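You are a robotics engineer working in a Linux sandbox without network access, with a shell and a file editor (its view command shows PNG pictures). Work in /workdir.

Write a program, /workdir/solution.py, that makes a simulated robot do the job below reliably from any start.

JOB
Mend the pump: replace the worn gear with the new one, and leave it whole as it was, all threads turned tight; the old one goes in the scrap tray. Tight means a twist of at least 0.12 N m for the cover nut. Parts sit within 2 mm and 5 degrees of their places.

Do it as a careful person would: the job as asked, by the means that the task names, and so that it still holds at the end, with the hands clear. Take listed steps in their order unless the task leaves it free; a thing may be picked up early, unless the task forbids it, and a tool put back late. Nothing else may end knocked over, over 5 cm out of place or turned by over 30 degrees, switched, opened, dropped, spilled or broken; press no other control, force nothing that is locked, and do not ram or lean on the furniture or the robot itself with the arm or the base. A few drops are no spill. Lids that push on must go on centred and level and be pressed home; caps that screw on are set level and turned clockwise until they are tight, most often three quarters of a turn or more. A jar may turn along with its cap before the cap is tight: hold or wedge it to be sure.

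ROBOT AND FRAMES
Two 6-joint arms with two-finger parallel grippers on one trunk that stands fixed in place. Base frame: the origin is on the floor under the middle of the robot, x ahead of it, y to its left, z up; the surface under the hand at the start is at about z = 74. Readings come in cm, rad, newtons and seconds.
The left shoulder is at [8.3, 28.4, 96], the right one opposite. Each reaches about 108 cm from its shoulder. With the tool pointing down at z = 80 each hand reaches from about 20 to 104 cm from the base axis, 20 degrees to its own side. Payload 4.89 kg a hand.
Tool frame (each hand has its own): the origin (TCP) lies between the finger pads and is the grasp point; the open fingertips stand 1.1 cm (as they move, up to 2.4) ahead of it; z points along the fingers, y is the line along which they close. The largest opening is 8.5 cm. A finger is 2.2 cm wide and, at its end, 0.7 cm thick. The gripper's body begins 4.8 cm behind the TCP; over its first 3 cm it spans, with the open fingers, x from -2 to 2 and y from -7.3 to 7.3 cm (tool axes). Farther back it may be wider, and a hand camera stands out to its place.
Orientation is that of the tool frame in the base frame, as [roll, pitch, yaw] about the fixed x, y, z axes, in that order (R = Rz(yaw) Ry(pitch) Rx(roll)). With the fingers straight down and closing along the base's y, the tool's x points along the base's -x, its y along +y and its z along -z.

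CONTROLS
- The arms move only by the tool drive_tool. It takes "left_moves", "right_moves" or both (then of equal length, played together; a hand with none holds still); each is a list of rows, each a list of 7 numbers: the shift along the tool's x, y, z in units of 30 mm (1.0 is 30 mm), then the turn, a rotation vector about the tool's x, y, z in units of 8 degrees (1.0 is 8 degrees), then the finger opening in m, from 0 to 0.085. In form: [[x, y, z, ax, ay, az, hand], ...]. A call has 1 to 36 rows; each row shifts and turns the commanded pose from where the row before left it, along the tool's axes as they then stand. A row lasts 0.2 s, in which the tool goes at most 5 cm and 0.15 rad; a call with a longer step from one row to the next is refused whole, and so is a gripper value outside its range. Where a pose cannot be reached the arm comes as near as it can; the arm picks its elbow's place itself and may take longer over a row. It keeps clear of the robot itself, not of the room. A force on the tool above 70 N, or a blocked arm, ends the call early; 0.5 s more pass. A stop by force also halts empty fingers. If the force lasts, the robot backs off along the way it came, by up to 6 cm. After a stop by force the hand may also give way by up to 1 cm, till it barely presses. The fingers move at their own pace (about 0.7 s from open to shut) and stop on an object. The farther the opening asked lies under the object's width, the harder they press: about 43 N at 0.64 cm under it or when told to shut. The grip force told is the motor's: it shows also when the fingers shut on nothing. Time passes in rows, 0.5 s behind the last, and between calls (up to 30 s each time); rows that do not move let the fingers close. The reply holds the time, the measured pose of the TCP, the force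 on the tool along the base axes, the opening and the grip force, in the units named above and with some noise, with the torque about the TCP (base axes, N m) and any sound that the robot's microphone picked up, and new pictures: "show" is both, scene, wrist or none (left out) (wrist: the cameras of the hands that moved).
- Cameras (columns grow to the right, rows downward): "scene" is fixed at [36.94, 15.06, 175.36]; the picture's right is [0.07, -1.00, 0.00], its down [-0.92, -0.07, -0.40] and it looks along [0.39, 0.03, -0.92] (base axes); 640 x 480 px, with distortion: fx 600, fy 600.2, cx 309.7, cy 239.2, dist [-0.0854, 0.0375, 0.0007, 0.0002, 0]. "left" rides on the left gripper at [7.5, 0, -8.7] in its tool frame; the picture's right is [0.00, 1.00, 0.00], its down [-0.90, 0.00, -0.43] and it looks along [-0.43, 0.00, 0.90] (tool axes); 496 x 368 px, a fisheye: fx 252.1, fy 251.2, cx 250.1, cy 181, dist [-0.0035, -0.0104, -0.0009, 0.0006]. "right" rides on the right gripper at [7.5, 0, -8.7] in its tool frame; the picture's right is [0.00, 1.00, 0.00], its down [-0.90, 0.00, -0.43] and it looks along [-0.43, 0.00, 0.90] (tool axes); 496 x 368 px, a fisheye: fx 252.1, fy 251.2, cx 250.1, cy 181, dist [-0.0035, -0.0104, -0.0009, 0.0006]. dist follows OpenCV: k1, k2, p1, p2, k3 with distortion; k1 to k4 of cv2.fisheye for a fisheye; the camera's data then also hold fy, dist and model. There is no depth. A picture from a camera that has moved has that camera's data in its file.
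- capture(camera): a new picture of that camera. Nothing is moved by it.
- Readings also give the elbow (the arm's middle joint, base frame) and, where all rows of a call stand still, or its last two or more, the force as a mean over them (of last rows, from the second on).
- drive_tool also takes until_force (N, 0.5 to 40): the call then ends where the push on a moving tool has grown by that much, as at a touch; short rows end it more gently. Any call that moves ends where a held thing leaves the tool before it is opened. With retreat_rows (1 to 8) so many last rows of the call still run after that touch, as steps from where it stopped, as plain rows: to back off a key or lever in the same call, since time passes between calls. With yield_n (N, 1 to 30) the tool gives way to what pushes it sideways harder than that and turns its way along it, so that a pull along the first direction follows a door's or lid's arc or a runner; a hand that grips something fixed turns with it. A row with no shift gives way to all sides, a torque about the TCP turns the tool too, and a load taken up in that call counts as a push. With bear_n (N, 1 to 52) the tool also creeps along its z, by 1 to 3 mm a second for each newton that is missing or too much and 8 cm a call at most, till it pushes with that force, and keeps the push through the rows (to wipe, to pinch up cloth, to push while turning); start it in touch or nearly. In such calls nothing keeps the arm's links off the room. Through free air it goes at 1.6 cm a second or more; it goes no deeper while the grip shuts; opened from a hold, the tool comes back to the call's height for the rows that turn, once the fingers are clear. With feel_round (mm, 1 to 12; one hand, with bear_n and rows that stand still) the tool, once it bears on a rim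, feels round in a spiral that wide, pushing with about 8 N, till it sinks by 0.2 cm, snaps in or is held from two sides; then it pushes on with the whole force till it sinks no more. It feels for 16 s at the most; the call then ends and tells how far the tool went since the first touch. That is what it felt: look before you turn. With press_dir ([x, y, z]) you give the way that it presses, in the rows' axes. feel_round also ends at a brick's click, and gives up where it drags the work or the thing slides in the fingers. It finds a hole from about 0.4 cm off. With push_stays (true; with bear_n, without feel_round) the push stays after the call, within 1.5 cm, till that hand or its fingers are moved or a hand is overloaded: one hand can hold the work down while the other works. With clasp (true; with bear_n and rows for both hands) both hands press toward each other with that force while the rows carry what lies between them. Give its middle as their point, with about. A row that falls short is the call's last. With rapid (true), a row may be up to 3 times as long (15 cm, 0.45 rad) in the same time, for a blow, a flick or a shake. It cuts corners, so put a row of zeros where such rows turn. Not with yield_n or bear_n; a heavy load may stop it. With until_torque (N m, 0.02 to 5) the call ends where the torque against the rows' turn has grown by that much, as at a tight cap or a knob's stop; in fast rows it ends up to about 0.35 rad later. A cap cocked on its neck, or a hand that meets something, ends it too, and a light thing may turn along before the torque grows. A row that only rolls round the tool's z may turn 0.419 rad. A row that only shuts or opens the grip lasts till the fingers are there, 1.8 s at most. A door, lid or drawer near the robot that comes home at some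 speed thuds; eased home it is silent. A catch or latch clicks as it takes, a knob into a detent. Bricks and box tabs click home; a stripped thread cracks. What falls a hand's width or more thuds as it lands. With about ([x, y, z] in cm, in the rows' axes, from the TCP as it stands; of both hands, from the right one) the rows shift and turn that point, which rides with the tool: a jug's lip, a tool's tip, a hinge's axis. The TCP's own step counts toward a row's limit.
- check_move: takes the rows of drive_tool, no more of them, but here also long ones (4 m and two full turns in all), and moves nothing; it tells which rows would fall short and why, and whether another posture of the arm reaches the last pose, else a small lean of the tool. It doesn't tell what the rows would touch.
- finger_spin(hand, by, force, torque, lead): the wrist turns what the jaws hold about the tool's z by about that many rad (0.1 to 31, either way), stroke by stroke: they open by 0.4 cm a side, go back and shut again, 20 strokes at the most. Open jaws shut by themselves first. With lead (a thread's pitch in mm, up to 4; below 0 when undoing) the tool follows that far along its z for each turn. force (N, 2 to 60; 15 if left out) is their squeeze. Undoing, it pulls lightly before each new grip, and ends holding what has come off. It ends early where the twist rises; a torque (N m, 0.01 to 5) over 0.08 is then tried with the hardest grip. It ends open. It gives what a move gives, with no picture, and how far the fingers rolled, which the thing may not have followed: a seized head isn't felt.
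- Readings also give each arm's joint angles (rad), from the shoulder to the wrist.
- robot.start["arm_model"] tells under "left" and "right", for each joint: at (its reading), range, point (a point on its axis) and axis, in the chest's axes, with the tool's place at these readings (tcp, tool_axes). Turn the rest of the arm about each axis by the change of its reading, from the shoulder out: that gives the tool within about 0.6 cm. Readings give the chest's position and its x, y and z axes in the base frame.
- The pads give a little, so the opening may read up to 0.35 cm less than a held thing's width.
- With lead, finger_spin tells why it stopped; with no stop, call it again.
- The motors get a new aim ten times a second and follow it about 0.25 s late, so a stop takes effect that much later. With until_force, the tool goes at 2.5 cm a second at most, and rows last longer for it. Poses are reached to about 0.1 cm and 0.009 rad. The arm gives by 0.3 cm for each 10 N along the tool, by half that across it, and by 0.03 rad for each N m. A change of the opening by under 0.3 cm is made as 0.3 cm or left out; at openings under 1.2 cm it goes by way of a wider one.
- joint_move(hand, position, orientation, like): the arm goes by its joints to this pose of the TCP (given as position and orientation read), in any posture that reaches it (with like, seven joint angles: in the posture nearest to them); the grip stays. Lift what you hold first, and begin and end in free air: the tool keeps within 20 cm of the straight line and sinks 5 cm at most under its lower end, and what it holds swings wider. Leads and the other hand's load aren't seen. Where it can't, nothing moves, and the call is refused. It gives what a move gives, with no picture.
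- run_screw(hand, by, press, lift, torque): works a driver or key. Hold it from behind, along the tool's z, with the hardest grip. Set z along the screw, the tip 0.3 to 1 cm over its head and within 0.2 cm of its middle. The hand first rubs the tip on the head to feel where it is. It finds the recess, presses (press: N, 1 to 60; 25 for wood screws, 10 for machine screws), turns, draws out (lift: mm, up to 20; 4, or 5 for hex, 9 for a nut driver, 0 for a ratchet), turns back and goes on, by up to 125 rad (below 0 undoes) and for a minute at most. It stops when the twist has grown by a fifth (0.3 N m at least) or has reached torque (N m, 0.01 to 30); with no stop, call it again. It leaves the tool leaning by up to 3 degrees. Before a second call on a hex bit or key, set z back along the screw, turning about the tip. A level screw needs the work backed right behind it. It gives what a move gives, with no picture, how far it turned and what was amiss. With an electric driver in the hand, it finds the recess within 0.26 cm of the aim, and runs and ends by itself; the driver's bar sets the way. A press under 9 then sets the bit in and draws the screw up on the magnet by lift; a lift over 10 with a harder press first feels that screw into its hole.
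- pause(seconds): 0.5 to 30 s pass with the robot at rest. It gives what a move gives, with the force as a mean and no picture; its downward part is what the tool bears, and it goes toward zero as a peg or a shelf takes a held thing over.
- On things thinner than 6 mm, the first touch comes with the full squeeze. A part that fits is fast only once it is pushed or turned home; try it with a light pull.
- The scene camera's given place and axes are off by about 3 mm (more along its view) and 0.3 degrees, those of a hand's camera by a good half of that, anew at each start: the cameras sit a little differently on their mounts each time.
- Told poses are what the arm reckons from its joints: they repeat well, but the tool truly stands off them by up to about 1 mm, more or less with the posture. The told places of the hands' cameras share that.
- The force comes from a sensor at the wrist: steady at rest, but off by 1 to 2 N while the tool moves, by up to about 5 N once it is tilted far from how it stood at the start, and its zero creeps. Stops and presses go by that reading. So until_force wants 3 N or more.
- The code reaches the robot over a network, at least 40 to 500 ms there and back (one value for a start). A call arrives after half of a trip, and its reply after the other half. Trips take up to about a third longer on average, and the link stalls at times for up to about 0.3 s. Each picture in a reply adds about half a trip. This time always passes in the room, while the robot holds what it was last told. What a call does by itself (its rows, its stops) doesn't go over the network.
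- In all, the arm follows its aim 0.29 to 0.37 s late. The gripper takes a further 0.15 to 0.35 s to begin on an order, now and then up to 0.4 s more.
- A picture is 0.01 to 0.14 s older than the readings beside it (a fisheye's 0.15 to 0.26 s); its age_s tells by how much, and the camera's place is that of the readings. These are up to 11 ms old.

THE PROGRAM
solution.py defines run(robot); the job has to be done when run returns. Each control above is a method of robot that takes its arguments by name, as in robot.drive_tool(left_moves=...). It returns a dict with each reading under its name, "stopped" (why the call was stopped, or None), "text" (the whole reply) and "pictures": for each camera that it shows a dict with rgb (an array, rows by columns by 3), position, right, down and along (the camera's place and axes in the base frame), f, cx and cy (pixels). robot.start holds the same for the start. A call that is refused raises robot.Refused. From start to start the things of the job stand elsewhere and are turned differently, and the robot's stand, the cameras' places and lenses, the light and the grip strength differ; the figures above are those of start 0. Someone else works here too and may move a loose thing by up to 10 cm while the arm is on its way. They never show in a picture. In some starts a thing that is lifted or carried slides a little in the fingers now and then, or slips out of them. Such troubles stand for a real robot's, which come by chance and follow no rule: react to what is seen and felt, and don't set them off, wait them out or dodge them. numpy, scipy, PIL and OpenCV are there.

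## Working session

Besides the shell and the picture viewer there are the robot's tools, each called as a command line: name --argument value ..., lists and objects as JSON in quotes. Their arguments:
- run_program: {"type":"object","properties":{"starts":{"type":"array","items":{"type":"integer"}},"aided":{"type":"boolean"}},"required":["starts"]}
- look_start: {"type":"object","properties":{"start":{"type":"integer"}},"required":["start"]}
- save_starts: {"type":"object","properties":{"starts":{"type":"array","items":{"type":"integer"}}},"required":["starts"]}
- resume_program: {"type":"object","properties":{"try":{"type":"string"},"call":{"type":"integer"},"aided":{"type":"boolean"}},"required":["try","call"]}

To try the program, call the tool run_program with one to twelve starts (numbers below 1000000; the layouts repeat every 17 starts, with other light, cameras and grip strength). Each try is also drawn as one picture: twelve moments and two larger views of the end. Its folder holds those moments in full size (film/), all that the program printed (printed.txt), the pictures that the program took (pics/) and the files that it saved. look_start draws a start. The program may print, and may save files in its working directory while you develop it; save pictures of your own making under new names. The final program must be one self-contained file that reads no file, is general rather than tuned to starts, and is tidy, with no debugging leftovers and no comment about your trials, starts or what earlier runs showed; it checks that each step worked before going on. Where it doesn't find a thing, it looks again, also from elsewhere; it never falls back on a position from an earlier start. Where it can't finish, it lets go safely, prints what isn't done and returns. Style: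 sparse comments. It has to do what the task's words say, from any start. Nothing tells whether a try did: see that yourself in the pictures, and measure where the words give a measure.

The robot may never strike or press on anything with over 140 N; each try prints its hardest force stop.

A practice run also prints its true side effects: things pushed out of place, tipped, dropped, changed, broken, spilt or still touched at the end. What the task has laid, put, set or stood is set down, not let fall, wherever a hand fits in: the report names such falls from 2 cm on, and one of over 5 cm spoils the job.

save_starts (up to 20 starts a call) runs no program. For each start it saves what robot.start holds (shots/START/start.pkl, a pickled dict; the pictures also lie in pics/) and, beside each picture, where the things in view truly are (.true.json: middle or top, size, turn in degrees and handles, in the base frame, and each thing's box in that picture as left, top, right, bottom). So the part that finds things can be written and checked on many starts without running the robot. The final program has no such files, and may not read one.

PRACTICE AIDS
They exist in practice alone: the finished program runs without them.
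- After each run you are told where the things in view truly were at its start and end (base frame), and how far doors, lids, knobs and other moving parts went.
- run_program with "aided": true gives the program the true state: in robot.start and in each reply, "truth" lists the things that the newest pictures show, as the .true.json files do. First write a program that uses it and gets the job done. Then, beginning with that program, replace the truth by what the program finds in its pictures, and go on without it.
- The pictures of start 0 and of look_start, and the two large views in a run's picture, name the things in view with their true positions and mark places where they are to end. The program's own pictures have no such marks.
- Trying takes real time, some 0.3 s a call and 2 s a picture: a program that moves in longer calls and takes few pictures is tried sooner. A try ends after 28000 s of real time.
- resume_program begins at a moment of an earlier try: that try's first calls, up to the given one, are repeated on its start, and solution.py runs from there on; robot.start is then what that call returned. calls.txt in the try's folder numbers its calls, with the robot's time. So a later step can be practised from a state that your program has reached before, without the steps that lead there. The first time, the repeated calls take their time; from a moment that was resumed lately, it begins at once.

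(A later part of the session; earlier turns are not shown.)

```bash
cd /workdir && ./mk.sh final && wc -l solution.py && awk 'length>120 {print FILENAME": "FNR": "length}' solution.py | head -50; cat mk.sh; wc -l src/*
```

```text
1495 solution.py
solution.py: 372: 124
solution.py: 429: 132
solution.py: 515: 124
solution.py: 528: 140
solution.py: 540: 133
solution.py: 628: 122
solution.py: 702: 125
solution.py: 728: 123
solution.py: 781: 123
solution.py: 804: 124
solution.py: 834: 124
solution.py: 853: 140
solution.py: 902: 124
solution.py: 905: 134
solution.py: 944: 124
solution.py: 945: 122
solution.py: 982: 136
solution.py: 983: 127
solution.py: 994: 130
solution.py: 1004: 125
solution.py: 1025: 122
solution.py: 1031: 138
solution.py: 1038: 129
solution.py: 1077: 126
solution.py: 1114: 126
solution.py: 1195: 143
solution.py: 1209: 124
solution.py: 1233: 126
solution.py: 1286: 142
solution.py: 1295: 129
solution.py: 1432: 131
solution.py: 1447: 137
solution.py: 1453: 129
solution.py: 1474: 124
#!/bin/sh
cd /workdir
if [ "$1" = final ]; then cat src/*.py | grep -v '^ *DEBUG(' > solution.py; else cat src/*.py dev/debug.py $1 > solution.py; fi
python3 -m pyflakes solution.py 2>/dev/null; python3 -c "import solution"
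   52 src/00_head.py
  363 src/10_vision.py
  135 src/12_shapes.py
  182 src/20_arm.py
  792 src/30_job.py
 1524 total
```

```bash
cd /workdir && cat src/00_head.py src/10_vision.py
```

```text
"""Replace the worn gear of the oil pump. Lengths are in cm, angles in rad."""
import math
from collections import namedtuple
from copy import copy
from functools import partial
from itertools import product

import cv2
import numpy as np
from scipy import fft, ndimage
from scipy.spatial.transform import Rotation

DEG, TURN = math.pi / 180, 2 * math.pi
UP = np.array([0.0, 0.0, 1.0])


class Trouble(Exception):
    """A step that could not be done."""


def turn(vector):
    return Rotation.from_rotvec(vector).as_matrix()


def turn_between(a, b):
    return Rotation.from_matrix(a.T @ b).as_rotvec()


def heading(angle):
    return np.array([math.cos(angle), math.sin(angle), 0.0])


def wrap(angle, period=TURN):
    return (angle + period / 2) % period - period / 2


def pointing_down(yaw):
    """Tool axes with the fingers down and the camera looking toward yaw."""
    return turn(UP * yaw) @ np.diag([-1.0, 1.0, -1.0])


def lean_and_yaw(axes):
    across = np.cross(-UP, axes[:, 2])
    size = np.linalg.norm(across)
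    lean = across / max(size, 1e-9) * math.atan2(size, -axes[2, 2])
    level = turn(-lean) @ axes
    return lean, math.atan2(-level[1, 0], -level[0, 0])


def fingertip(opening):
    """How far the fingertips stand ahead of the TCP."""
    return float(np.interp(opening, [0, 2, 4, 6, 8.5], [2.4, 2.37, 2.2, 1.85, 1.1]))


class Pose:
    def __init__(self, place, axes=np.eye(3), score=0.0):
        self.place, self.axes, self.score = np.array(place, float), axes, score

    def at(self, points):
        return self.place + np.asarray(points, float) @ self.axes.T

    def within(self, points):
        return (points - self.place) @ self.axes

    def __matmul__(self, other):
        return Pose(self.at(other.place), self.axes @ other.axes)

    def inverse(self):
        return Pose(-self.place @ self.axes, self.axes.T)

    def nudged(self, change):
        return Pose(self.place + change[:3], turn(change[3:]) @ self.axes)

    @property
    def yaw(self):
        return math.atan2(self.axes[1, 0], self.axes[0, 0])

    @property
    def tilt(self):
        return math.acos(np.clip(self.axes[2, 2], -1, 1))


def best_first(pose):
    return -pose.score


class View:
    """A picture and its camera; mount is the camera's error in its own axes."""

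    def __init__(self, picture, mount=np.zeros(6), tool=None, width=None):
        self.tool, self.width = tool, width
        self.image = np.log(np.asarray(picture["rgb"], np.float32) + 25)
        u, _, v = np.linalg.svd(np.array([picture["right"], picture["down"], picture["along"]], float).T)
        self.told = Pose(picture["position"], u @ v)
        self.focal = np.array([picture["f"], picture.get("fy", picture["f"])])
        self.centre = np.array([picture["cx"], picture["cy"]])
        self.dist = list(picture.get("dist", [])) + [0.0] * 5
        self.fisheye = picture.get("model") == "fisheye"
        self.set_mount(mount)

    def set_mount(self, mount):
        self.camera = Pose(self.told.at(mount[:3]), self.told.axes @ turn(mount[3:]))

    def pixel(self, points):
        q, k = self.camera.within(points), self.dist
        if self.fisheye:
            r = np.maximum(np.hypot(q[..., 0], q[..., 1]), 1e-9)
            angle = np.arctan2(r, q[..., 2])
            s = np.minimum(angle, 1.4) ** 2
            flat = q[..., :2] * (angle * (1 + s * (k[0] + s * (k[1] + s * (k[2] + s * k[3])))) / r)[..., None]
        else:
            x, y = np.moveaxis(q[..., :2] / np.maximum(q[..., 2:], 1e-3), -1, 0)
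            s = x * x + y * y
            g = 1 + s * (k[0] + s * (k[1] + s * k[4]))
            flat = np.stack([x * g + 2 * k[2] * x * y + k[3] * (s + 2 * x * x),
                             y * g + 2 * k[3] * x * y + k[2] * (s + 2 * y * y)], -1)
        return flat * self.focal + self.centre

    def shows(self, points, margin=4):
        """Which points lie in the picture and are not behind the camera's own gripper."""
        pixels = self.pixel(points)
        shown = ((pixels > margin) & (pixels < np.array(self.image.shape[1::-1]) - 1 - margin)).all(-1)
        shown &= np.linalg.norm((pixels - self.centre) / self.focal, axis=-1) < 1.0
        if self.tool:
            eye = self.tool.within(self.camera.place)
            rays = self.tool.within(points) - eye
            for face in (1.3, 0.0, -1.3):
                share = (face - eye[0]) / np.minimum(rays[..., 0], -1e-6)
                gap = np.abs(eye[1] + share * rays[..., 1]) - self.width / 2
                back = fingertip(self.width) + 0.2 - eye[2] - share * rays[..., 2]
                shown &= (share > 1) | (back < 0) | (gap > 1.1 + 0.6 * back) | ((gap < -0.1) & (back < 5))
        return shown

    def colours(self, pixels):
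        return cv2.remap(self.image, pixels.astype(np.float32), None, cv2.INTER_CUBIC, borderMode=cv2.BORDER_REPLICATE)

    def plan(self, points):
        """The colours at a grid of points, and where they are in sight."""
        return self.colours(self.pixel(points)), self.shows(points)

    def tints(self, points):
        """The colours at these points, measured against that of the grey fingers."""
        fingers = self.tool.at([(1.1, side * (self.width / 2 + 0.35), fingertip(self.width) - back)
                                for side in (-1, 1) for back in np.arange(0.4, 3, 0.2)])
        seen, grey = (self.colours(self.pixel(p)[None])[0] for p in (points, fingers))
        return seen - np.median(grey, axis=0)


def level_grid(centre, count, cell):
    steps = (np.arange(count) - count // 2) * cell
    return centre + np.stack(np.meshgrid(steps, steps, [0.0], indexing="ij"), -1)[:, :, 0]


def circle(radius, x=0.0, y=0.0, corners=48):
    angles = np.arange(corners) * 2 * math.pi / corners
    return np.stack([x + radius * np.cos(angles), y + radius * np.sin(angles)], -1)


def hull(*outlines):
    points = np.concatenate(outlines)
    return points[cv2.convexHull(points.astype(np.float32), returnPoints=False)[:, 0]]


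def rectangle(half_x, half_y):
    return np.array([[1, 1], [-1, 1], [-1, -1], [1, -1]]) * [half_x, half_y]


def along_outline(outline, spacing):
    """Evenly spread points of a closed outline, and its direction at each."""
    sides = np.roll(outline, -1, 0) - outline
    lengths = np.linalg.norm(sides, axis=1)
    ends = np.cumsum(lengths)
    count = max(8, round(ends[-1] / spacing))
    way = (np.arange(count) + 0.5) * ends[-1] / count
    side = np.searchsorted(ends, way)
    directions = sides[side] / lengths[side, None]
    return outline[side] + directions * (way - ends[side] + lengths[side])[:, None], directions


class Shape:
    """A solid of upright prisms (outline, bottom, top, marks); later ones replace earlier ones.

    The marks name the edges that show in pictures (top, bottom, sides) and whether it is a hole.
    The tones mix a picture's colours so that the shape stands out.
    """
    CELL = 0.04

    def __init__(self, prisms, spacing=0.2, tones=np.eye(3)):
        self.prisms, self.spacing, self.tones = prisms, spacing, np.float32(tones)
        self.half = int(max(np.abs(prism[0]).max() for prism in prisms) / self.CELL) + 4
        self.top = np.full((2 * self.half + 1,) * 2, -99, np.float32)
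        self.bottom = -self.top
        rims = []
        for outline, bottom, top, marks in prisms:
            corners = [np.round((outline[:, ::-1] / self.CELL + self.half) * 16).astype(np.int32)]
            cv2.fillPoly(self.top, corners, bottom if "hole" in marks else top, shift=4)
            cv2.fillPoly(self.bottom, corners, bottom, shift=4)
            points, directions = along_outline(outline, spacing)
            for z in [top] * ("top" in marks) + [bottom] * ("bottom" in marks):
                rims.append(np.c_[points, np.full(len(points), z), directions, np.zeros(len(points))])
        self.top = cv2.erode(self.top, np.ones((3, 3), np.uint8)) - 0.05
        self.bottom = cv2.dilate(self.bottom, np.ones((3, 3), np.uint8)) + 0.05
        self.rims = np.concatenate(rims)
        self.corners = np.array([[*point, z] for prism in prisms for point in prism[0] for z in prism[1:3]])
        self.radius = np.linalg.norm(self.corners, axis=1).max()
        self.steps = np.cumsum(np.linspace(0.1, self.radius / 6, 20))

    def contains(self, points):
        i, j = (np.clip(np.rint(points[..., k] / self.CELL).astype(int) + self.half, 0, 2 * self.half) for k in (0, 1))
        return (points[..., 2] < self.top[i, j]) & (points[..., 2] > self.bottom[i, j])

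    def resting(self, place, axes):
        """The pose with these axes in which the shape stands on the level of place, above it."""
        return Pose(place - UP * (self.corners @ axes[2]).min(), axes)

    def edges(self, eye):
        """Points and directions of the edges that show from the eye, in the shape's own frame."""
        found = [self.rims]
        for outline, bottom, top, marks in self.prisms:
            if "sides" in marks:
                sides, rays = np.roll(outline, -1, 0) - outline, eye[:2] - outline
                facing = sides[:, 0] * rays[:, 1] - sides[:, 1] * rays[:, 0] > 0
                corners = outline[facing != np.roll(facing, 1)]
                heights = np.arange(bottom + self.spacing / 2, top, self.spacing)
                lines = np.zeros((len(corners), len(heights), 6))
                lines[..., :2], lines[..., 2], lines[..., 5] = corners[:, None], heights, 1
                found.append(lines.reshape(-1, 6))
        found = np.concatenate(found)
        rays = eye - found[:, :3]
        rays /= np.linalg.norm(rays, axis=1, keepdims=True)
        hidden = self.contains(found[:, None, :3] + rays[:, None] * self.steps[:, None]).any(1)
        end_on = np.abs((rays * found[:, 3:]).sum(1)) > 0.93
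        found = found[~hidden & ~end_on]
        return found[:, :3], found[:, 3:]


def gradients(image, sigma):
    """Gradient direction as a doubled angle, and its squared strength, summed over the colours."""
    smooth = cv2.GaussianBlur(image, (0, 0), sigma)
    slope = (cv2.Sobel(smooth, -1, 0, 1) + 1j * cv2.Sobel(smooth, -1, 1, 0)) / 8
    return (slope ** 2).mean(-1), (np.abs(slope) ** 2).mean(-1)


def scan(views, shape, guesses, reach, cell):
    """Slide each guessed pose up to reach along x and y. Returns the best pose of each, best first."""
    centre = np.mean([guess.place for guess in guesses], axis=0)
    span = int(reach / cell)
    count = fft.next_fast_len(2 * int(span + 1.25 * shape.radius / cell) + 1)
    spectra = []
    for view in views:
        image, shown = view.plan(level_grid(centre, count, cell))
        direction, strength = gradients(image @ shape.tones, 0.7)
        field = direction / (strength + 3 * np.median(strength) + 0.012 ** 2) * shown
        spectra.append(fft.fft2(ndimage.gaussian_filter(field, 0.6).astype(np.complex64)))
    shifts = np.arange(-span, span + 1)
    results = []
    for guess in guesses:
        total = 0
        for view, spectrum in zip(views, spectra):
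            eye = view.camera.place
            points, directions = shape.edges(guess.within(eye))
            rays, directions = guess.at(points) - eye, directions @ guess.axes.T
            cast = eye + rays * ((centre[2] - eye[2]) / rays[:, 2:]) - centre
            along = directions - rays * (directions[:, 2:] / rays[:, 2:])
            along = along[:, 0] + 1j * along[:, 1]
            weights = -along ** 2 / np.maximum(np.abs(along) ** 2, 0.6)
            template = np.zeros((count, count), np.complex64)
            np.add.at(template, tuple((np.rint(cast[:, :2] / cell).astype(int).T + count // 2) % count), weights)
            total = total + spectrum * fft.fft2(template).conj() / np.float32(np.abs(weights).sum() + 1e-6)
        scores = fft.ifft2(total).real[np.ix_(shifts, shifts)] / len(views)
        i, j = np.unravel_index(scores.argmax(), scores.shape)
        results.append(Pose(guess.place + [shifts[i] * cell, shifts[j] * cell, 0], guess.axes, float(scores[i, j])))
    return sorted(results, key=best_first)


def match_edges(view, shape, pose, reach):
    """For each edge point: the picture's nearest strong edge across it, within reach pixels."""
    points, directions = shape.edges(pose.within(view.camera.place))
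    pixels = view.pixel(pose.at(points))
    along = view.pixel(pose.at(points + 0.01 * directions)) - pixels
    keep = view.shows(pose.at(points), reach + 2)
    points, pixels, along = points[keep], pixels[keep], along[keep]
    if not len(points):
        return points, pixels, pixels, np.zeros(0)
    along /= np.linalg.norm(along, axis=1, keepdims=True)
    normals = along[:, ::-1] * [1, -1]
    offsets = np.arange(-reach - 1, reach + 1.01, 0.25)
    strips = [view.colours((pixels + along * k)[:, None] + normals[:, None] * offsets[:, None]) for k in (-1, 0, 1)]
    slope = np.sqrt((ndimage.gaussian_filter1d(sum(strips) / 3, 2.0, axis=1, order=1) ** 2).mean(-1)) * 4
    before, here, after = slope[:, 3:-5], slope[:, 4:-4], slope[:, 5:-3]
    peaks = (here > before) & (here >= after)
    merit = peaks * here / (here + 0.06) * np.exp(-0.5 * (offsets[4:-4] / (0.7 * reach)) ** 2)
    best = np.arange(len(points)), merit.argmax(1)
    a, b, c = before[best], here[best], after[best]
    shift = offsets[4:-4][best[1]] + 0.125 * (c - a) / np.maximum(2 * b - a - c, 1e-6) * peaks[best]
    return points, pixels + normals * shift[:, None], normals, peaks[best] * b ** 2 / (b ** 2 + 0.03 ** 2)


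def fit(views, shape, pose, doubt, mount_doubt=None, reaches=(5, 4, 3, 2, 2, 2)):
    """Move a pose onto the pictures' edges, and score it.

    doubt holds how far each of the three shifts and turns may be off. With mount_doubt the error
    of the camera's mount is fitted as well, and left in the views. Returns the pose and that error.
    """
    spread = np.r_[doubt, np.zeros(6) if mount_doubt is None else mount_doubt]
    free = np.flatnonzero(spread)
    state = np.zeros(12)

    def misses(state):
        moved = pose.nudged(state[:6])
        if mount_doubt is not None:
            for view in views:
                view.set_mount(state[6:])
        return np.concatenate([((view.pixel(moved.at(points)) - pixels) * normals).sum(1)
                               for view, (points, pixels, normals, _) in zip(views, matches)])

    for reach in reaches:
        matches = [match_edges(view, shape, pose.nudged(state[:6]), reach) for view in views]
        trust = np.concatenate([match[3] for match in matches])
        if len(trust) < 12:
            return Pose(pose.place, pose.axes), state[6:]
        miss = misses(state)
        slopes = np.stack([(misses(state + 1e-4 * np.eye(12)[k]) - miss) / 1e-4 for k in free], 1)
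        change = np.zeros(len(free))
        for _ in range(4):
            weights = 0.2 * trust / (1 + ((miss + slopes @ change) / (0.35 * reach)) ** 2) ** 2
            change = -np.linalg.solve((slopes.T * weights) @ slopes + np.diag(spread[free] ** -2),
                                      slopes.T @ (weights * miss) + state[free] / spread[free] ** 2)
        state[free] += change
        misses(state)
    result = pose.nudged(state[:6])
    result.score = scan(views, shape, [result], 0, 0.08)[0].score
    return result, state[6:]


def sweep(views, shape, attitudes, centre, reach, cell):
    """Scan a wide area tile by tile. Returns the best pose of each tile, best first."""
    steps = np.arange(-math.ceil(reach / 20 - 0.5), math.ceil(reach / 20 + 0.5)) * 20.0
    best = [scan(views, shape, [Pose(centre + [x, y, 0], axes) for axes in attitudes], 10.5, cell)[0]
            for x in steps for y in steps]
    return sorted(best, key=best_first)


def clumps(views, centre, reach, radius, tones):
    """Places where edges of all directions crowd within the radius and few lie around. Best first."""
    cell = radius / 13
    grid = level_grid(centre, int(2 * reach / cell), cell)
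    distance = np.hypot(*np.mgrid[-29:30, -29:30]) / 13
    disc, ring = distance < 1, (distance > 1.6) & (distance < 2.2)
    mean = lambda image, over: cv2.filter2D(image.astype(np.float32), -1, over / over.sum())
    total, witnesses = 0, 0.5
    for view in views:
        image, shown = view.plan(grid)
        direction, strength = gradients(image @ tones, 0.8)
        scale = shown / (strength + 3 * np.median(strength) + 0.02 ** 2)
        straight = np.hypot(mean(direction.real * scale, disc), mean(direction.imag * scale, disc))
        shown = mean(shown, disc) > 0.99
        total += shown * (mean(strength * scale, disc) - straight - 0.7 * mean(strength * scale, ring))
        witnesses += shown
    score = total / witnesses
    peaks = (score == ndimage.maximum_filter(score, 31)) & (score > 0.08)
    return sorted((Pose(place, score=s) for place, s in zip(grid[peaks], score[peaks])), key=best_first)


def changes(before, after, centre):
    """Where two pictures of the fixed camera differ, as poses scored by the area."""
    grid = level_grid(centre, 400, 0.3)
    (old, shown), (new, _) = before.plan(grid), after.plan(grid)
    change = cv2.GaussianBlur(new - old, (0, 0), 1.2)
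    changed = shown & (np.abs(change - np.median(change[shown], axis=0)).max(-1) > 0.1)
    patches, count = ndimage.label(ndimage.binary_closing(changed, iterations=2))
    return [Pose(points.mean(0), score=len(points) * 0.3 ** 2) for k in range(count) for points in [grid[patches == k + 1]]]


class TableMap:
    """A grid on the table, and for each of its points how far the nearest thing or edge is."""
    CELL = 0.25

    def __init__(self, view, centre):
        self.grid = level_grid(centre, 280, self.CELL)
        image, shown = view.plan(self.grid)
        _, strength = gradients(image, 1.2)
        faint = strength > max(0.014 ** 2, 10 * np.median(strength[shown]))
        edges = ndimage.binary_propagation(faint & (strength > 0.03 ** 2), mask=faint)
        room = ndimage.distance_transform_edt(np.pad(shown & ~edges, 1))[1:-1, 1:-1] * self.CELL
        patches, _ = ndimage.label(room > 1.2)
        self.room = room * (patches == np.argmax(np.bincount(patches.ravel(), (patches > 0).ravel())))

    def room_at(self, points):
        cells = np.rint((points - self.grid[0, 0])[..., :2] / self.CELL).astype(int)
        return self.room[tuple(np.clip(cells, 0, len(self.grid) - 1).T)]

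    def emptied(self, spot, radius):
        """The map once what lay within the radius of the spot has been taken up."""
        emptied = copy(self)
        emptied.room = np.where(np.linalg.norm(self.grid - spot, axis=-1) < radius, radius, self.room)
        return emptied


def redness(view, grid):
    image, shown = view.plan(grid)
    red, green, blue = np.moveaxis(cv2.GaussianBlur(image, (0, 0), 1), -1, 0)
    return shown & (red - np.maximum(green, 2 * green - blue) > 0.2), shown


def red_tray(view, centre):
    """The outline of a red thing of the scrap tray's size at the level of centre, or None."""
    grid = level_grid(centre, 400, 0.3)
    patches, count = ndimage.label(ndimage.binary_closing(redness(view, grid)[0], iterations=2))
    for label in range(1, count + 1):
        points = grid[patches == label][:, :2].astype(np.float32)
        box = cv2.minAreaRect(points)
        if 11 < min(box[1]) < 18 and 14 < max(box[1]) < 21 and len(points) * 0.3 ** 2 > 130:
            return cv2.boxPoints(box)
    return None
```

```bash
cd /workdir && cat src/12_shapes.py src/20_arm.py
```

```text
# The pump's frame: origin in the middle of the housing's top, x toward the drive gear.
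STUD, SHAFT, PLATE, HOUSING, DRIVE_TOP = 6.4, 1.8, 1.2, 6.2, 4.0
PITCH, THREAD, TIGHT, TRAY_FLOOR = 0.15, 0.9, 0.12, 0.4
THREAD_ANGLE = TURN * THREAD / PITCH
YELLOW, RUST, STEEL = (0, 1, -1), (0.22, 0.13), (0.02, 0.03)
RING = np.c_[circle(0.68), np.zeros(48)]
COVER_OUTLINE = hull(circle(2.85, SHAFT), circle(2.85, -SHAFT), circle(1.3, STUD), circle(1.3, -STUD))
BOSS_OUTLINE = hull(circle(1.33, SHAFT), circle(1.33, -SHAFT))
NUT_OUTLINE = circle(0.99, corners=6)[:, ::-1]
TOOTH = [(1.32, -14), (1.6, -11.2), (1.85, -7.6), (2.15, -2.5), (2.15, 2.5), (1.85, 7.6), (1.6, 11.2), (1.32, 14)]
GEAR_OUTLINE = np.array([r * heading((36 * k + angle) * DEG)[:2] for k in range(10) for r, angle in TOOTH])
SHAFT_PRISMS = [(circle(0.7, SHAFT), -5, 3.9, ""), (circle(0.6, SHAFT), -5, DRIVE_TOP, "top"), (circle(0.73, -SHAFT), -5, 2, "top")]
BASE_PRISMS = ([(rectangle(10.5, 6.2), -HOUSING, PLATE - HOUSING, "top"), (rectangle(3.85, 4.35), -HOUSING, -4.2, "")]
               + [(circle(0.65, x * a, y * b), -HOUSING, top, "") for x, y, top in ((3, 3.6, -3.7), (9.2, 4.9, -4.6))
                  for a, b in product((-1, 1), repeat=2)] + [(rectangle(1.3, 5.1), -HOUSING, -0.8, "")])

SHAFTS = Shape(SHAFT_PRISMS, 0.15)
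CLOSED_PUMP = Shape(BASE_PRISMS + [(COVER_OUTLINE, -5, 1, "top"), (BOSS_OUTLINE, -5, 1.95, "top")] + SHAFT_PRISMS
                    + [(circle(0.51, x), -5, 2, "top") for x in (-STUD, STUD)], 0.3)
OPEN_PUMP = Shape(BASE_PRISMS + [(COVER_OUTLINE, -5, 0, "top"), (circle(2.2, -SHAFT), -3, 0, "hole")]
                  + SHAFT_PRISMS[:2] + [(circle(0.42, x), -5, 2, "top") for x in (-STUD, STUD)], 0.3)
GEAR_FACE = Shape([(GEAR_OUTLINE, -1.5, 1.48, "top"), (circle(0.7), -1.5, 5.5, "")])
# The shaft's edges count threefold: they tell a gear from other ribbed or square things.
GEAR = Shape([(GEAR_OUTLINE, -1.48, 1.48, "top bottom sides")]
             + 3 * [(circle(0.68), -2.6, 3.5, "sides"), (circle(0.61), -2.7, 3.58, "top bottom")])
NUT = Shape([(NUT_OUTLINE, -0.5, 0.5, "top bottom sides"), (circle(0.51), -0.5, 0.5, "top bottom hole")], 0.1,
            np.outer(YELLOW, [1, 1, 0]))
COVER_FACE = Shape([(BOSS_OUTLINE, 1, 1.95, "top")], 0.15)
COVER = Shape([(COVER_OUTLINE, 0, 1, "top bottom"), (BOSS_OUTLINE, 0, 1.95, "top")]
              + [(circle(0.75, x), 0, 1.95, "top bottom hole") for x in (-SHAFT, SHAFT)]
              + [(circle(0.57, x), 0, 1, "top bottom hole") for x in (-STUD, STUD)], 0.25)
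LEAFLET_FOOT = Shape([(rectangle(0.05, 21), 0, 0.1, "top")], 0.4)


def attitudes(yaws, tilts=(0,), spins=(0,)):
    return [turn(UP * yaw * DEG) @ turn([0, tilt * DEG, 0]) @ turn(UP * spin * DEG)
            for tilt in tilts for yaw in yaws for spin in spins]


def hand_points(width, opening):
    """Points that the gripper takes up between these two openings, in the tool frame."""
    fingers = [(x * (1.1 if back < 3.8 else 1.9), side * y, fingertip(width) - back)
               for back in np.arange(0, 12, 0.75) for x in (-1, -0.5, 0, 0.5, 1) for side in (-1, 1)
               for y in np.linspace(width / 2 + 0.2, min(opening / 2 + 0.8 + 0.45 * back, 7.3), 4)]
    return np.array(fingers + [(x, y, z) for x in (9.7, 6.7, -5.6) for y in (-2, 0, 2) for z in (-8.6, -12.3)])


class Grip:
    """A way to hold a part, with the tool poses for it in the part's frame.

    The pads close across the part's axis at the given height, where it has the given width, and
    the fingertips go beyond that point, but not under the floor. Angles are in degrees.
    """

    def __init__(self, height, beyond, width, opening, closings, most_pitch, cost=0.0, floor=-99):
        self.height, self.beyond, self.width, self.opening = height, beyond, width, opening
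        self.snug, self.ample = hand_points(width, opening + 0.3), hand_points(width, opening + 2.5)
        self.tools = []
        for closing, pitch, shift in product(closings, range(-most_pitch, most_pitch + 1, 5), (0, -0.6, 0.6)):
            axes = pointing_down((closing - 90) * DEG) @ turn([0, pitch * DEG, 0])
            tip = UP * height + axes @ [shift, 0, beyond]
            lift = max(floor - tip[2] + 1.1 * abs(axes[2, 0]), 0)
            place = tip + UP * lift - axes[:, 2] * fingertip(width)
            self.tools.append(Pose(place, axes, -cost - 1.3 * lift - 0.4 * abs(shift)))


# A sort of part: its whole shape and what shows of it in its seat, the ways it rests on a level
# and askew, the tilts by which it can be stood up, its radius and area in a picture, the bare
# table that it is given when laid down, and its grips, plainest first.
Sort = namedtuple("Sort", "shape face attitudes askew tilts radius area room grips")
NUTS = Sort(NUT, None, attitudes(range(0, 60, 6)) + attitudes(range(0, 180, 15), [90]),
            attitudes(range(0, 360, 30), [25, 50, 70], [0, 30]), (0, 43), 1.0, 3.5, 4.5,
            [Grip(0, 0.32, 1.7, 2.8, range(0, 360, 60), 30, floor=-0.33),
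             Grip(0, 0.32, 1.8, 2.8, range(0, 360, 15), 100, 0.4)])
GEARS = Sort(GEAR, GEAR_FACE, attitudes(range(0, 36, 6), [0, 180]) + attitudes(range(0, 360, 10), [43, 90, 123], [18]),
             attitudes(range(0, 360, 15), [15, 30, 45, 60, 75, 90, 105, 122, 140, 160], [0, 12, 24]),
             (0, 43, 90, 123), 2.1, 20, 6.0,
             [Grip(2.55, 0.7, 1.4, 3.0, range(0, 360, 18), 95, floor=1.84),
              Grip(0, 1.3, 4.2, 5.6, range(0, 360, 18), 175, 0.4), Grip(0, 0.3, 4.2, 5.6, range(0, 360, 18), 175, 0.8)])
COVERS = Sort(COVER, COVER_FACE, attitudes(range(0, 180, 3), [0, 180]),
              [turn(heading(way * DEG) * angle * DEG) @ flat for flat in attitudes(range(0, 180, 8), [0, 180])
               for angle in (15, 32, 55) for way in range(0, 360, 45)], (0, 75), 7.7, 70, 9.5,
              [Grip(1.5, 0.35, 2.68, 4.2, (90, 270), 40, floor=1.14), Grip(0.5, 0.3, 5.7, 7.0, (90, 270), 175, 0.6)])


def has_hue(hue, view, pose):
    """Whether red less green and green less blue are about these at the pose."""
    return np.median(np.linalg.norm(hue + np.diff(view.tints(pose.at(RING))), axis=1)) < 0.125


def brassy(view, pose):
    """Whether the picture is yellow at the pose and not around it."""
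    inner, outer = (view.tints(points) @ YELLOW for points in (pose.at(RING), pose.place + 2.5 * RING))
    return np.percentile(inner, 30) - np.percentile(outer, 75) > 0.12


class Part:
    """A part with its home in the pump's frame. It counts as seen from the score sure on, as plain to see from plain on."""

    def __init__(self, name, sort, home, sure, coloured=lambda view, pose: True, fitted=True):
        self.name, self.sort, self.home, self.sure, self.coloured = name, sort, Pose(home), sure, coloured
        self.fitted, self.seat, self.undone, self.plain = fitted, self.home, 0.0, max(0.4, 1.5 * sure)
        self.pose, self.fell, self.failed_grips, self.misses = None, False, [], 0

    @property
    def upright(self):
        return self.pose.tilt < 33 * DEG

    def guesses(self, views, place, level, cell, askew=False, reach=2.5):
        shape, place = self.sort.shape, np.append(place[:2], level)
        return scan(views, shape, [shape.resting(place, axes) for axes in (self.sort.askew if askew else self.sort.attitudes)], reach, cell)

    def shows_colour(self, views, pose):
        return any(self.coloured(view, pose) for view in views if view.tool and view.shows(pose.place))

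    def recognise(self, views, place, levels, unlikeliness):
        """This part's pose within a few cm of place, on one of the levels (height, askew), or None."""
        shape, cell, found = self.sort.shape, 0.08 if self.sort.radius < 3 else 0.12, []
        for level, askew in levels:
            guesses = self.guesses(views, place, level, cell * (1.5 if askew else 1), askew, 3.5 if askew else 5)
            for guess in [guess for guess in guesses if unlikeliness(guess, askew) < 1][:8 if askew else 4]:
                resting = guess if askew else fit(views, shape, guess, [1, 1, 0.15, 0, 0, 0.2], reaches=(3, 2, 2))[0]
                free = fit(views, shape, resting, [1, 1, 0.5, 0.15, 0.15, 0.2], reaches=(6, 4, 4, 3, 3, 2, 2)[0 if askew else 3:])[0]
                tilted = free.score > resting.score + 0.06 and abs(free.tilt - resting.tilt) * self.sort.radius > 0.3
                pose = free if askew or tilted else resting
                pose.score -= unlikeliness(pose)
                if self.shows_colour(views, pose):
                    found.append(pose)
            found.sort(key=best_first)
            if found and found[0].score > self.plain:
                break
        DEBUG('recognise', self.name, [(round(pose.score, 2), pose.place.round(2), round(pose.tilt / DEG), round(pose.yaw / DEG, 1)) for pose in found[:1]])
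        return found[0] if found and found[0].score > self.sure else None


class Arm:
    ROLL_LIMIT = 166 * DEG

    def __init__(self, robot, name):
        self.robot, self.name = robot, name
        self.mount, self.pump = np.zeros(6), None
        self.idle_force, self.idle_twist = np.zeros(3), 0.0
        self.read(robot.start)
        self.aim, self.aim_axes = self.place.copy(), self.axes.copy()
        self.opening = min(self.width, 8.5)
        model = robot.start["arm_model"][name]
        point = np.array(model["point"]) + robot.start["chest position"]
        side, last = np.array(model["axis"][1]), np.array(model["axis"][6])
        wrist = point[6] + last * ((point[5] - point[6]) @ last)
        links = np.diff([point[1], point[3], point[4], wrist], axis=0)
        upper, fore, self.wrist_length = np.linalg.norm(np.cross(links, side), axis=1)
        self.base, self.span = point[0], upper + fore
        self.offset = (wrist - self.base) @ side
        self.hand_length = np.linalg.norm(wrist - model["tcp"] - robot.start["chest position"])
        self.rest = np.array([36, math.copysign(47, self.base[1])])

    def read(self, reply):
        get = lambda key: reply[f"{self.name}_{key}"]
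        self.place = np.array(get("position"), float)
        self.axes = Rotation.from_euler("xyz", get("orientation")).as_matrix()
        self.force = np.array(get("contact_force")) - self.idle_force
        self.twist = get("wrist_torque")[2] - self.idle_twist
        self.width = get("width")

    def zero(self):
        """Count force and twist from their present readings."""
        self.idle_force, self.idle_twist = self.idle_force + self.force, self.idle_twist + self.twist
        self.force, self.twist = np.zeros(3), 0.0

    @property
    def tool(self):
        return Pose(self.place, self.axes)

    def look(self):
        picture = self.robot.capture(camera=self.name)["pictures"][self.name]
        return View(picture, self.mount, self.tool, self.width)

    def look_down(self, place, yaw, height):
        """A picture with the open hand over place, or as near to that as it reaches."""
        place, axes = np.append(place[:2], height), pointing_down(yaw)
        inward = np.append((self.base - place)[:2], 0)
        inward /= np.linalg.norm(inward)
        while self.slack(place, axes) < 0.6:
            place = place + 0.5 * inward
        while self.posture(place, axes)[0] < 24:
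            place = place - 0.5 * inward
        self.travel(place, axes, height, 8.5)
        return self.look()

    def posture(self, place, axes):
        """First wrist joint (outward from the shoulder, above it), and the last joint's roll."""
        wrist = place - self.hand_length * axes[:, 2] - self.base
        far = max(math.hypot(wrist[0], wrist[1]), abs(self.offset))
        bearing = math.atan2(wrist[1], wrist[0]) - math.asin(self.offset / far)
        link = np.cross(axes[:, 2], heading(bearing + math.pi / 2))
        link /= np.linalg.norm(link)
        joint = wrist - self.wrist_length * link
        roll = math.atan2(link @ axes[:, 1], -link @ axes[:, 0])
        return joint @ heading(bearing), joint[2], roll

    def slack(self, place, axes=None):
        """How much of the arm's reach is left over at this pose."""
        out, up, _ = self.posture(place, pointing_down(0) if axes is None else axes)
        return self.span - math.hypot(out, up)

    def roll(self, place, axes):
        return self.posture(place, axes)[2]

    def reaches(self, place, axes, spare=0.4):
        out, up, roll = self.posture(place, axes)
        to_other_hand = np.linalg.norm((place - self.hand_length * axes[:, 2])[:2] - self.rest * [1, -1])
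        return out > 18 and math.hypot(out, up) < self.span - spare and abs(roll) < self.ROLL_LIMIT and to_other_hand > 25

    def across(self, tool):
        """How far the wrist is over on the other arm's side."""
        return max(-np.sign(self.base[1]) * (tool.place[1] - self.hand_length * tool.axes[1, 2]), 0)

    def ceiling(self, place, axes):
        out, up, _ = self.posture(place, axes)
        return place[2] - up + math.sqrt(max((self.span - 0.3) ** 2 - out ** 2, 0))

    def ahead(self, place):
        """The yaw at which the last joint is in the middle of its range."""
        return self.roll(place, pointing_down(0))

    def follow(self, poses, free=True, **options):
        """Drive through (place, axes, opening), one row each. Returns why it stopped, or None."""
        for first in range(0, len(poses), 36):
            batch = poses[first:first + 36]
            track = [(self.aim, self.aim_axes)] + [pose[:2] for pose in batch]
            rows = [[*(a.T @ (q - p) / 3), *(turn_between(a, b) / (8 * DEG)), opening / 100]
                    for (p, a), (q, b, opening) in zip(track, batch)]
            reply = self.robot.drive_tool(**{f"{self.name}_moves": np.round(rows, 7).tolist()}, **options)
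            self.read(reply)
            self.opening = batch[-1][2]
            self.aim, self.aim_axes = track[-1]
            miss, skew = self.place - self.aim, turn_between(self.aim_axes, self.axes)
            if reply["stopped"] or (free and (np.linalg.norm(miss) > 0.3 or np.linalg.norm(skew) > 0.03)):
                self.aim, self.aim_axes = self.place.copy(), self.axes.copy()
            elif free:
                self.aim, self.aim_axes = self.aim + miss / 2, self.aim_axes @ turn(skew / 2)
            if reply["stopped"]:
                return reply["stopped"]
        return None

    def line(self, place, axes=None, opening=None, step=4.0, start=None):
        p, a = (self.aim, self.aim_axes) if start is None else start[:2]
        spin = np.zeros(3) if axes is None else turn_between(a, axes)
        count = max(1, math.ceil(np.linalg.norm(place - p) / step), math.ceil(np.linalg.norm(spin) / 0.14))
        opening = self.opening if opening is None else opening
        return [(p + (place - p) * k / count, a @ turn(spin * k / count), opening) for k in range(1, count + 1)]

    def rolling(self, angle, opening=None, step=0.41, start=None):
        """Poses that turn the tool about its own axis; from above, positive is clockwise."""
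        p, a = (self.aim, self.aim_axes) if start is None else start[:2]
        count = math.ceil(abs(angle) / step)
        opening = self.opening if opening is None else opening
        return [(p, a @ turn(UP * angle * k / count), opening) for k in range(1, count + 1)]

    def move(self, place, axes=None, opening=None, step=4.0, **options):
        return self.follow(self.line(place, axes, opening, step), **options)

    def grip(self, opening):
        self.follow(self.line(self.aim, opening=opening), free=opening > self.opening)

    def settle(self, place, axes):
        """Come down on a pose in short steps, each of which trims the aim."""
        for above in (0.35, 0.0):
            self.move(place + UP * above, axes)

    def touch(self, depth, force=4.0, step=0.12):
        """Go straight down until something is met. True if it was."""
        place, axes = self.aim, self.aim_axes
        stopped = self.move(place - UP * depth, step=step, free=False, until_force=force)
        if stopped and "measured" not in stopped:
            self.aim, self.aim_axes = np.append(place[:2], self.place[2]), axes
        return bool(stopped)

    def travel(self, place, axes, height, opening=None):
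        """Rise to the height as far as the reach allows, cross over, and come down."""
        opening = self.opening if opening is None else opening
        (lean0, yaw0), (lean1, yaw1) = lean_and_yaw(self.aim_axes), lean_and_yaw(axes)
        start = self.aim
        rough = self.roll(start, self.aim_axes) - self.roll(place, axes) + self.ahead(place) - self.ahead(start)
        swing = rough + wrap(yaw1 - yaw0 - rough)
        count = max(1, math.ceil(np.linalg.norm((place - start)[:2]) / 3.5), math.ceil(np.linalg.norm(lean1 - lean0) / 0.09))
        gradual = np.clip(swing, -0.09 * count, 0.09 * count)
        # The rest of the swing is made at the end that is nearer to the robot.
        near = min(start, place, key=lambda p: p[0])
        early = swing - gradual if near is start else 0.0
        height, level = max(height, place[2]), max(height, start[2])
        poses = [(start, self.aim_axes, self.opening)]

        def go(share, yaw, z, opening):
            a = turn(lean0 + (lean1 - lean0) * share) @ pointing_down(yaw)
            p = start + (place - start) * share
            p[2] = max(min(z, self.ceiling(p, a)), min(start[2], place[2]))
            poses.extend(self.line(p, a, opening, start=poses[-1]))

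        if level > start[2] + 0.1:
            go(0, yaw0, level, self.opening)
            poses.append(poses[-1])
        poses.extend(self.rolling(-early, poses[-1][2], start=poses[-1]))
        for k in range(1, count + 1):
            go(k / count, yaw0 + early + gradual * k / count, level + (height - level) * k / count, opening)
        poses.extend(self.rolling(early + gradual - swing, opening, start=poses[-1]))
        if poses[-1][0][2] > place[2] + 0.1:
            poses.append(poses[-1])
            poses.extend(self.line(place, axes, opening, start=poses[-1]))
        stopped = self.follow(poses[1:])
        if not stopped and np.linalg.norm(self.place - place) > 1.5:
            reached = np.argmin([np.linalg.norm(self.place - p) + 10 * np.linalg.norm(self.axes - a) for p, a, _ in poses])
            stopped = self.move(*poses[max(reached - 3, 0)][:2]) or "out of reach"
        if stopped:
            raise Trouble(f"the {self.name} hand did not get to its place ({stopped})")
```

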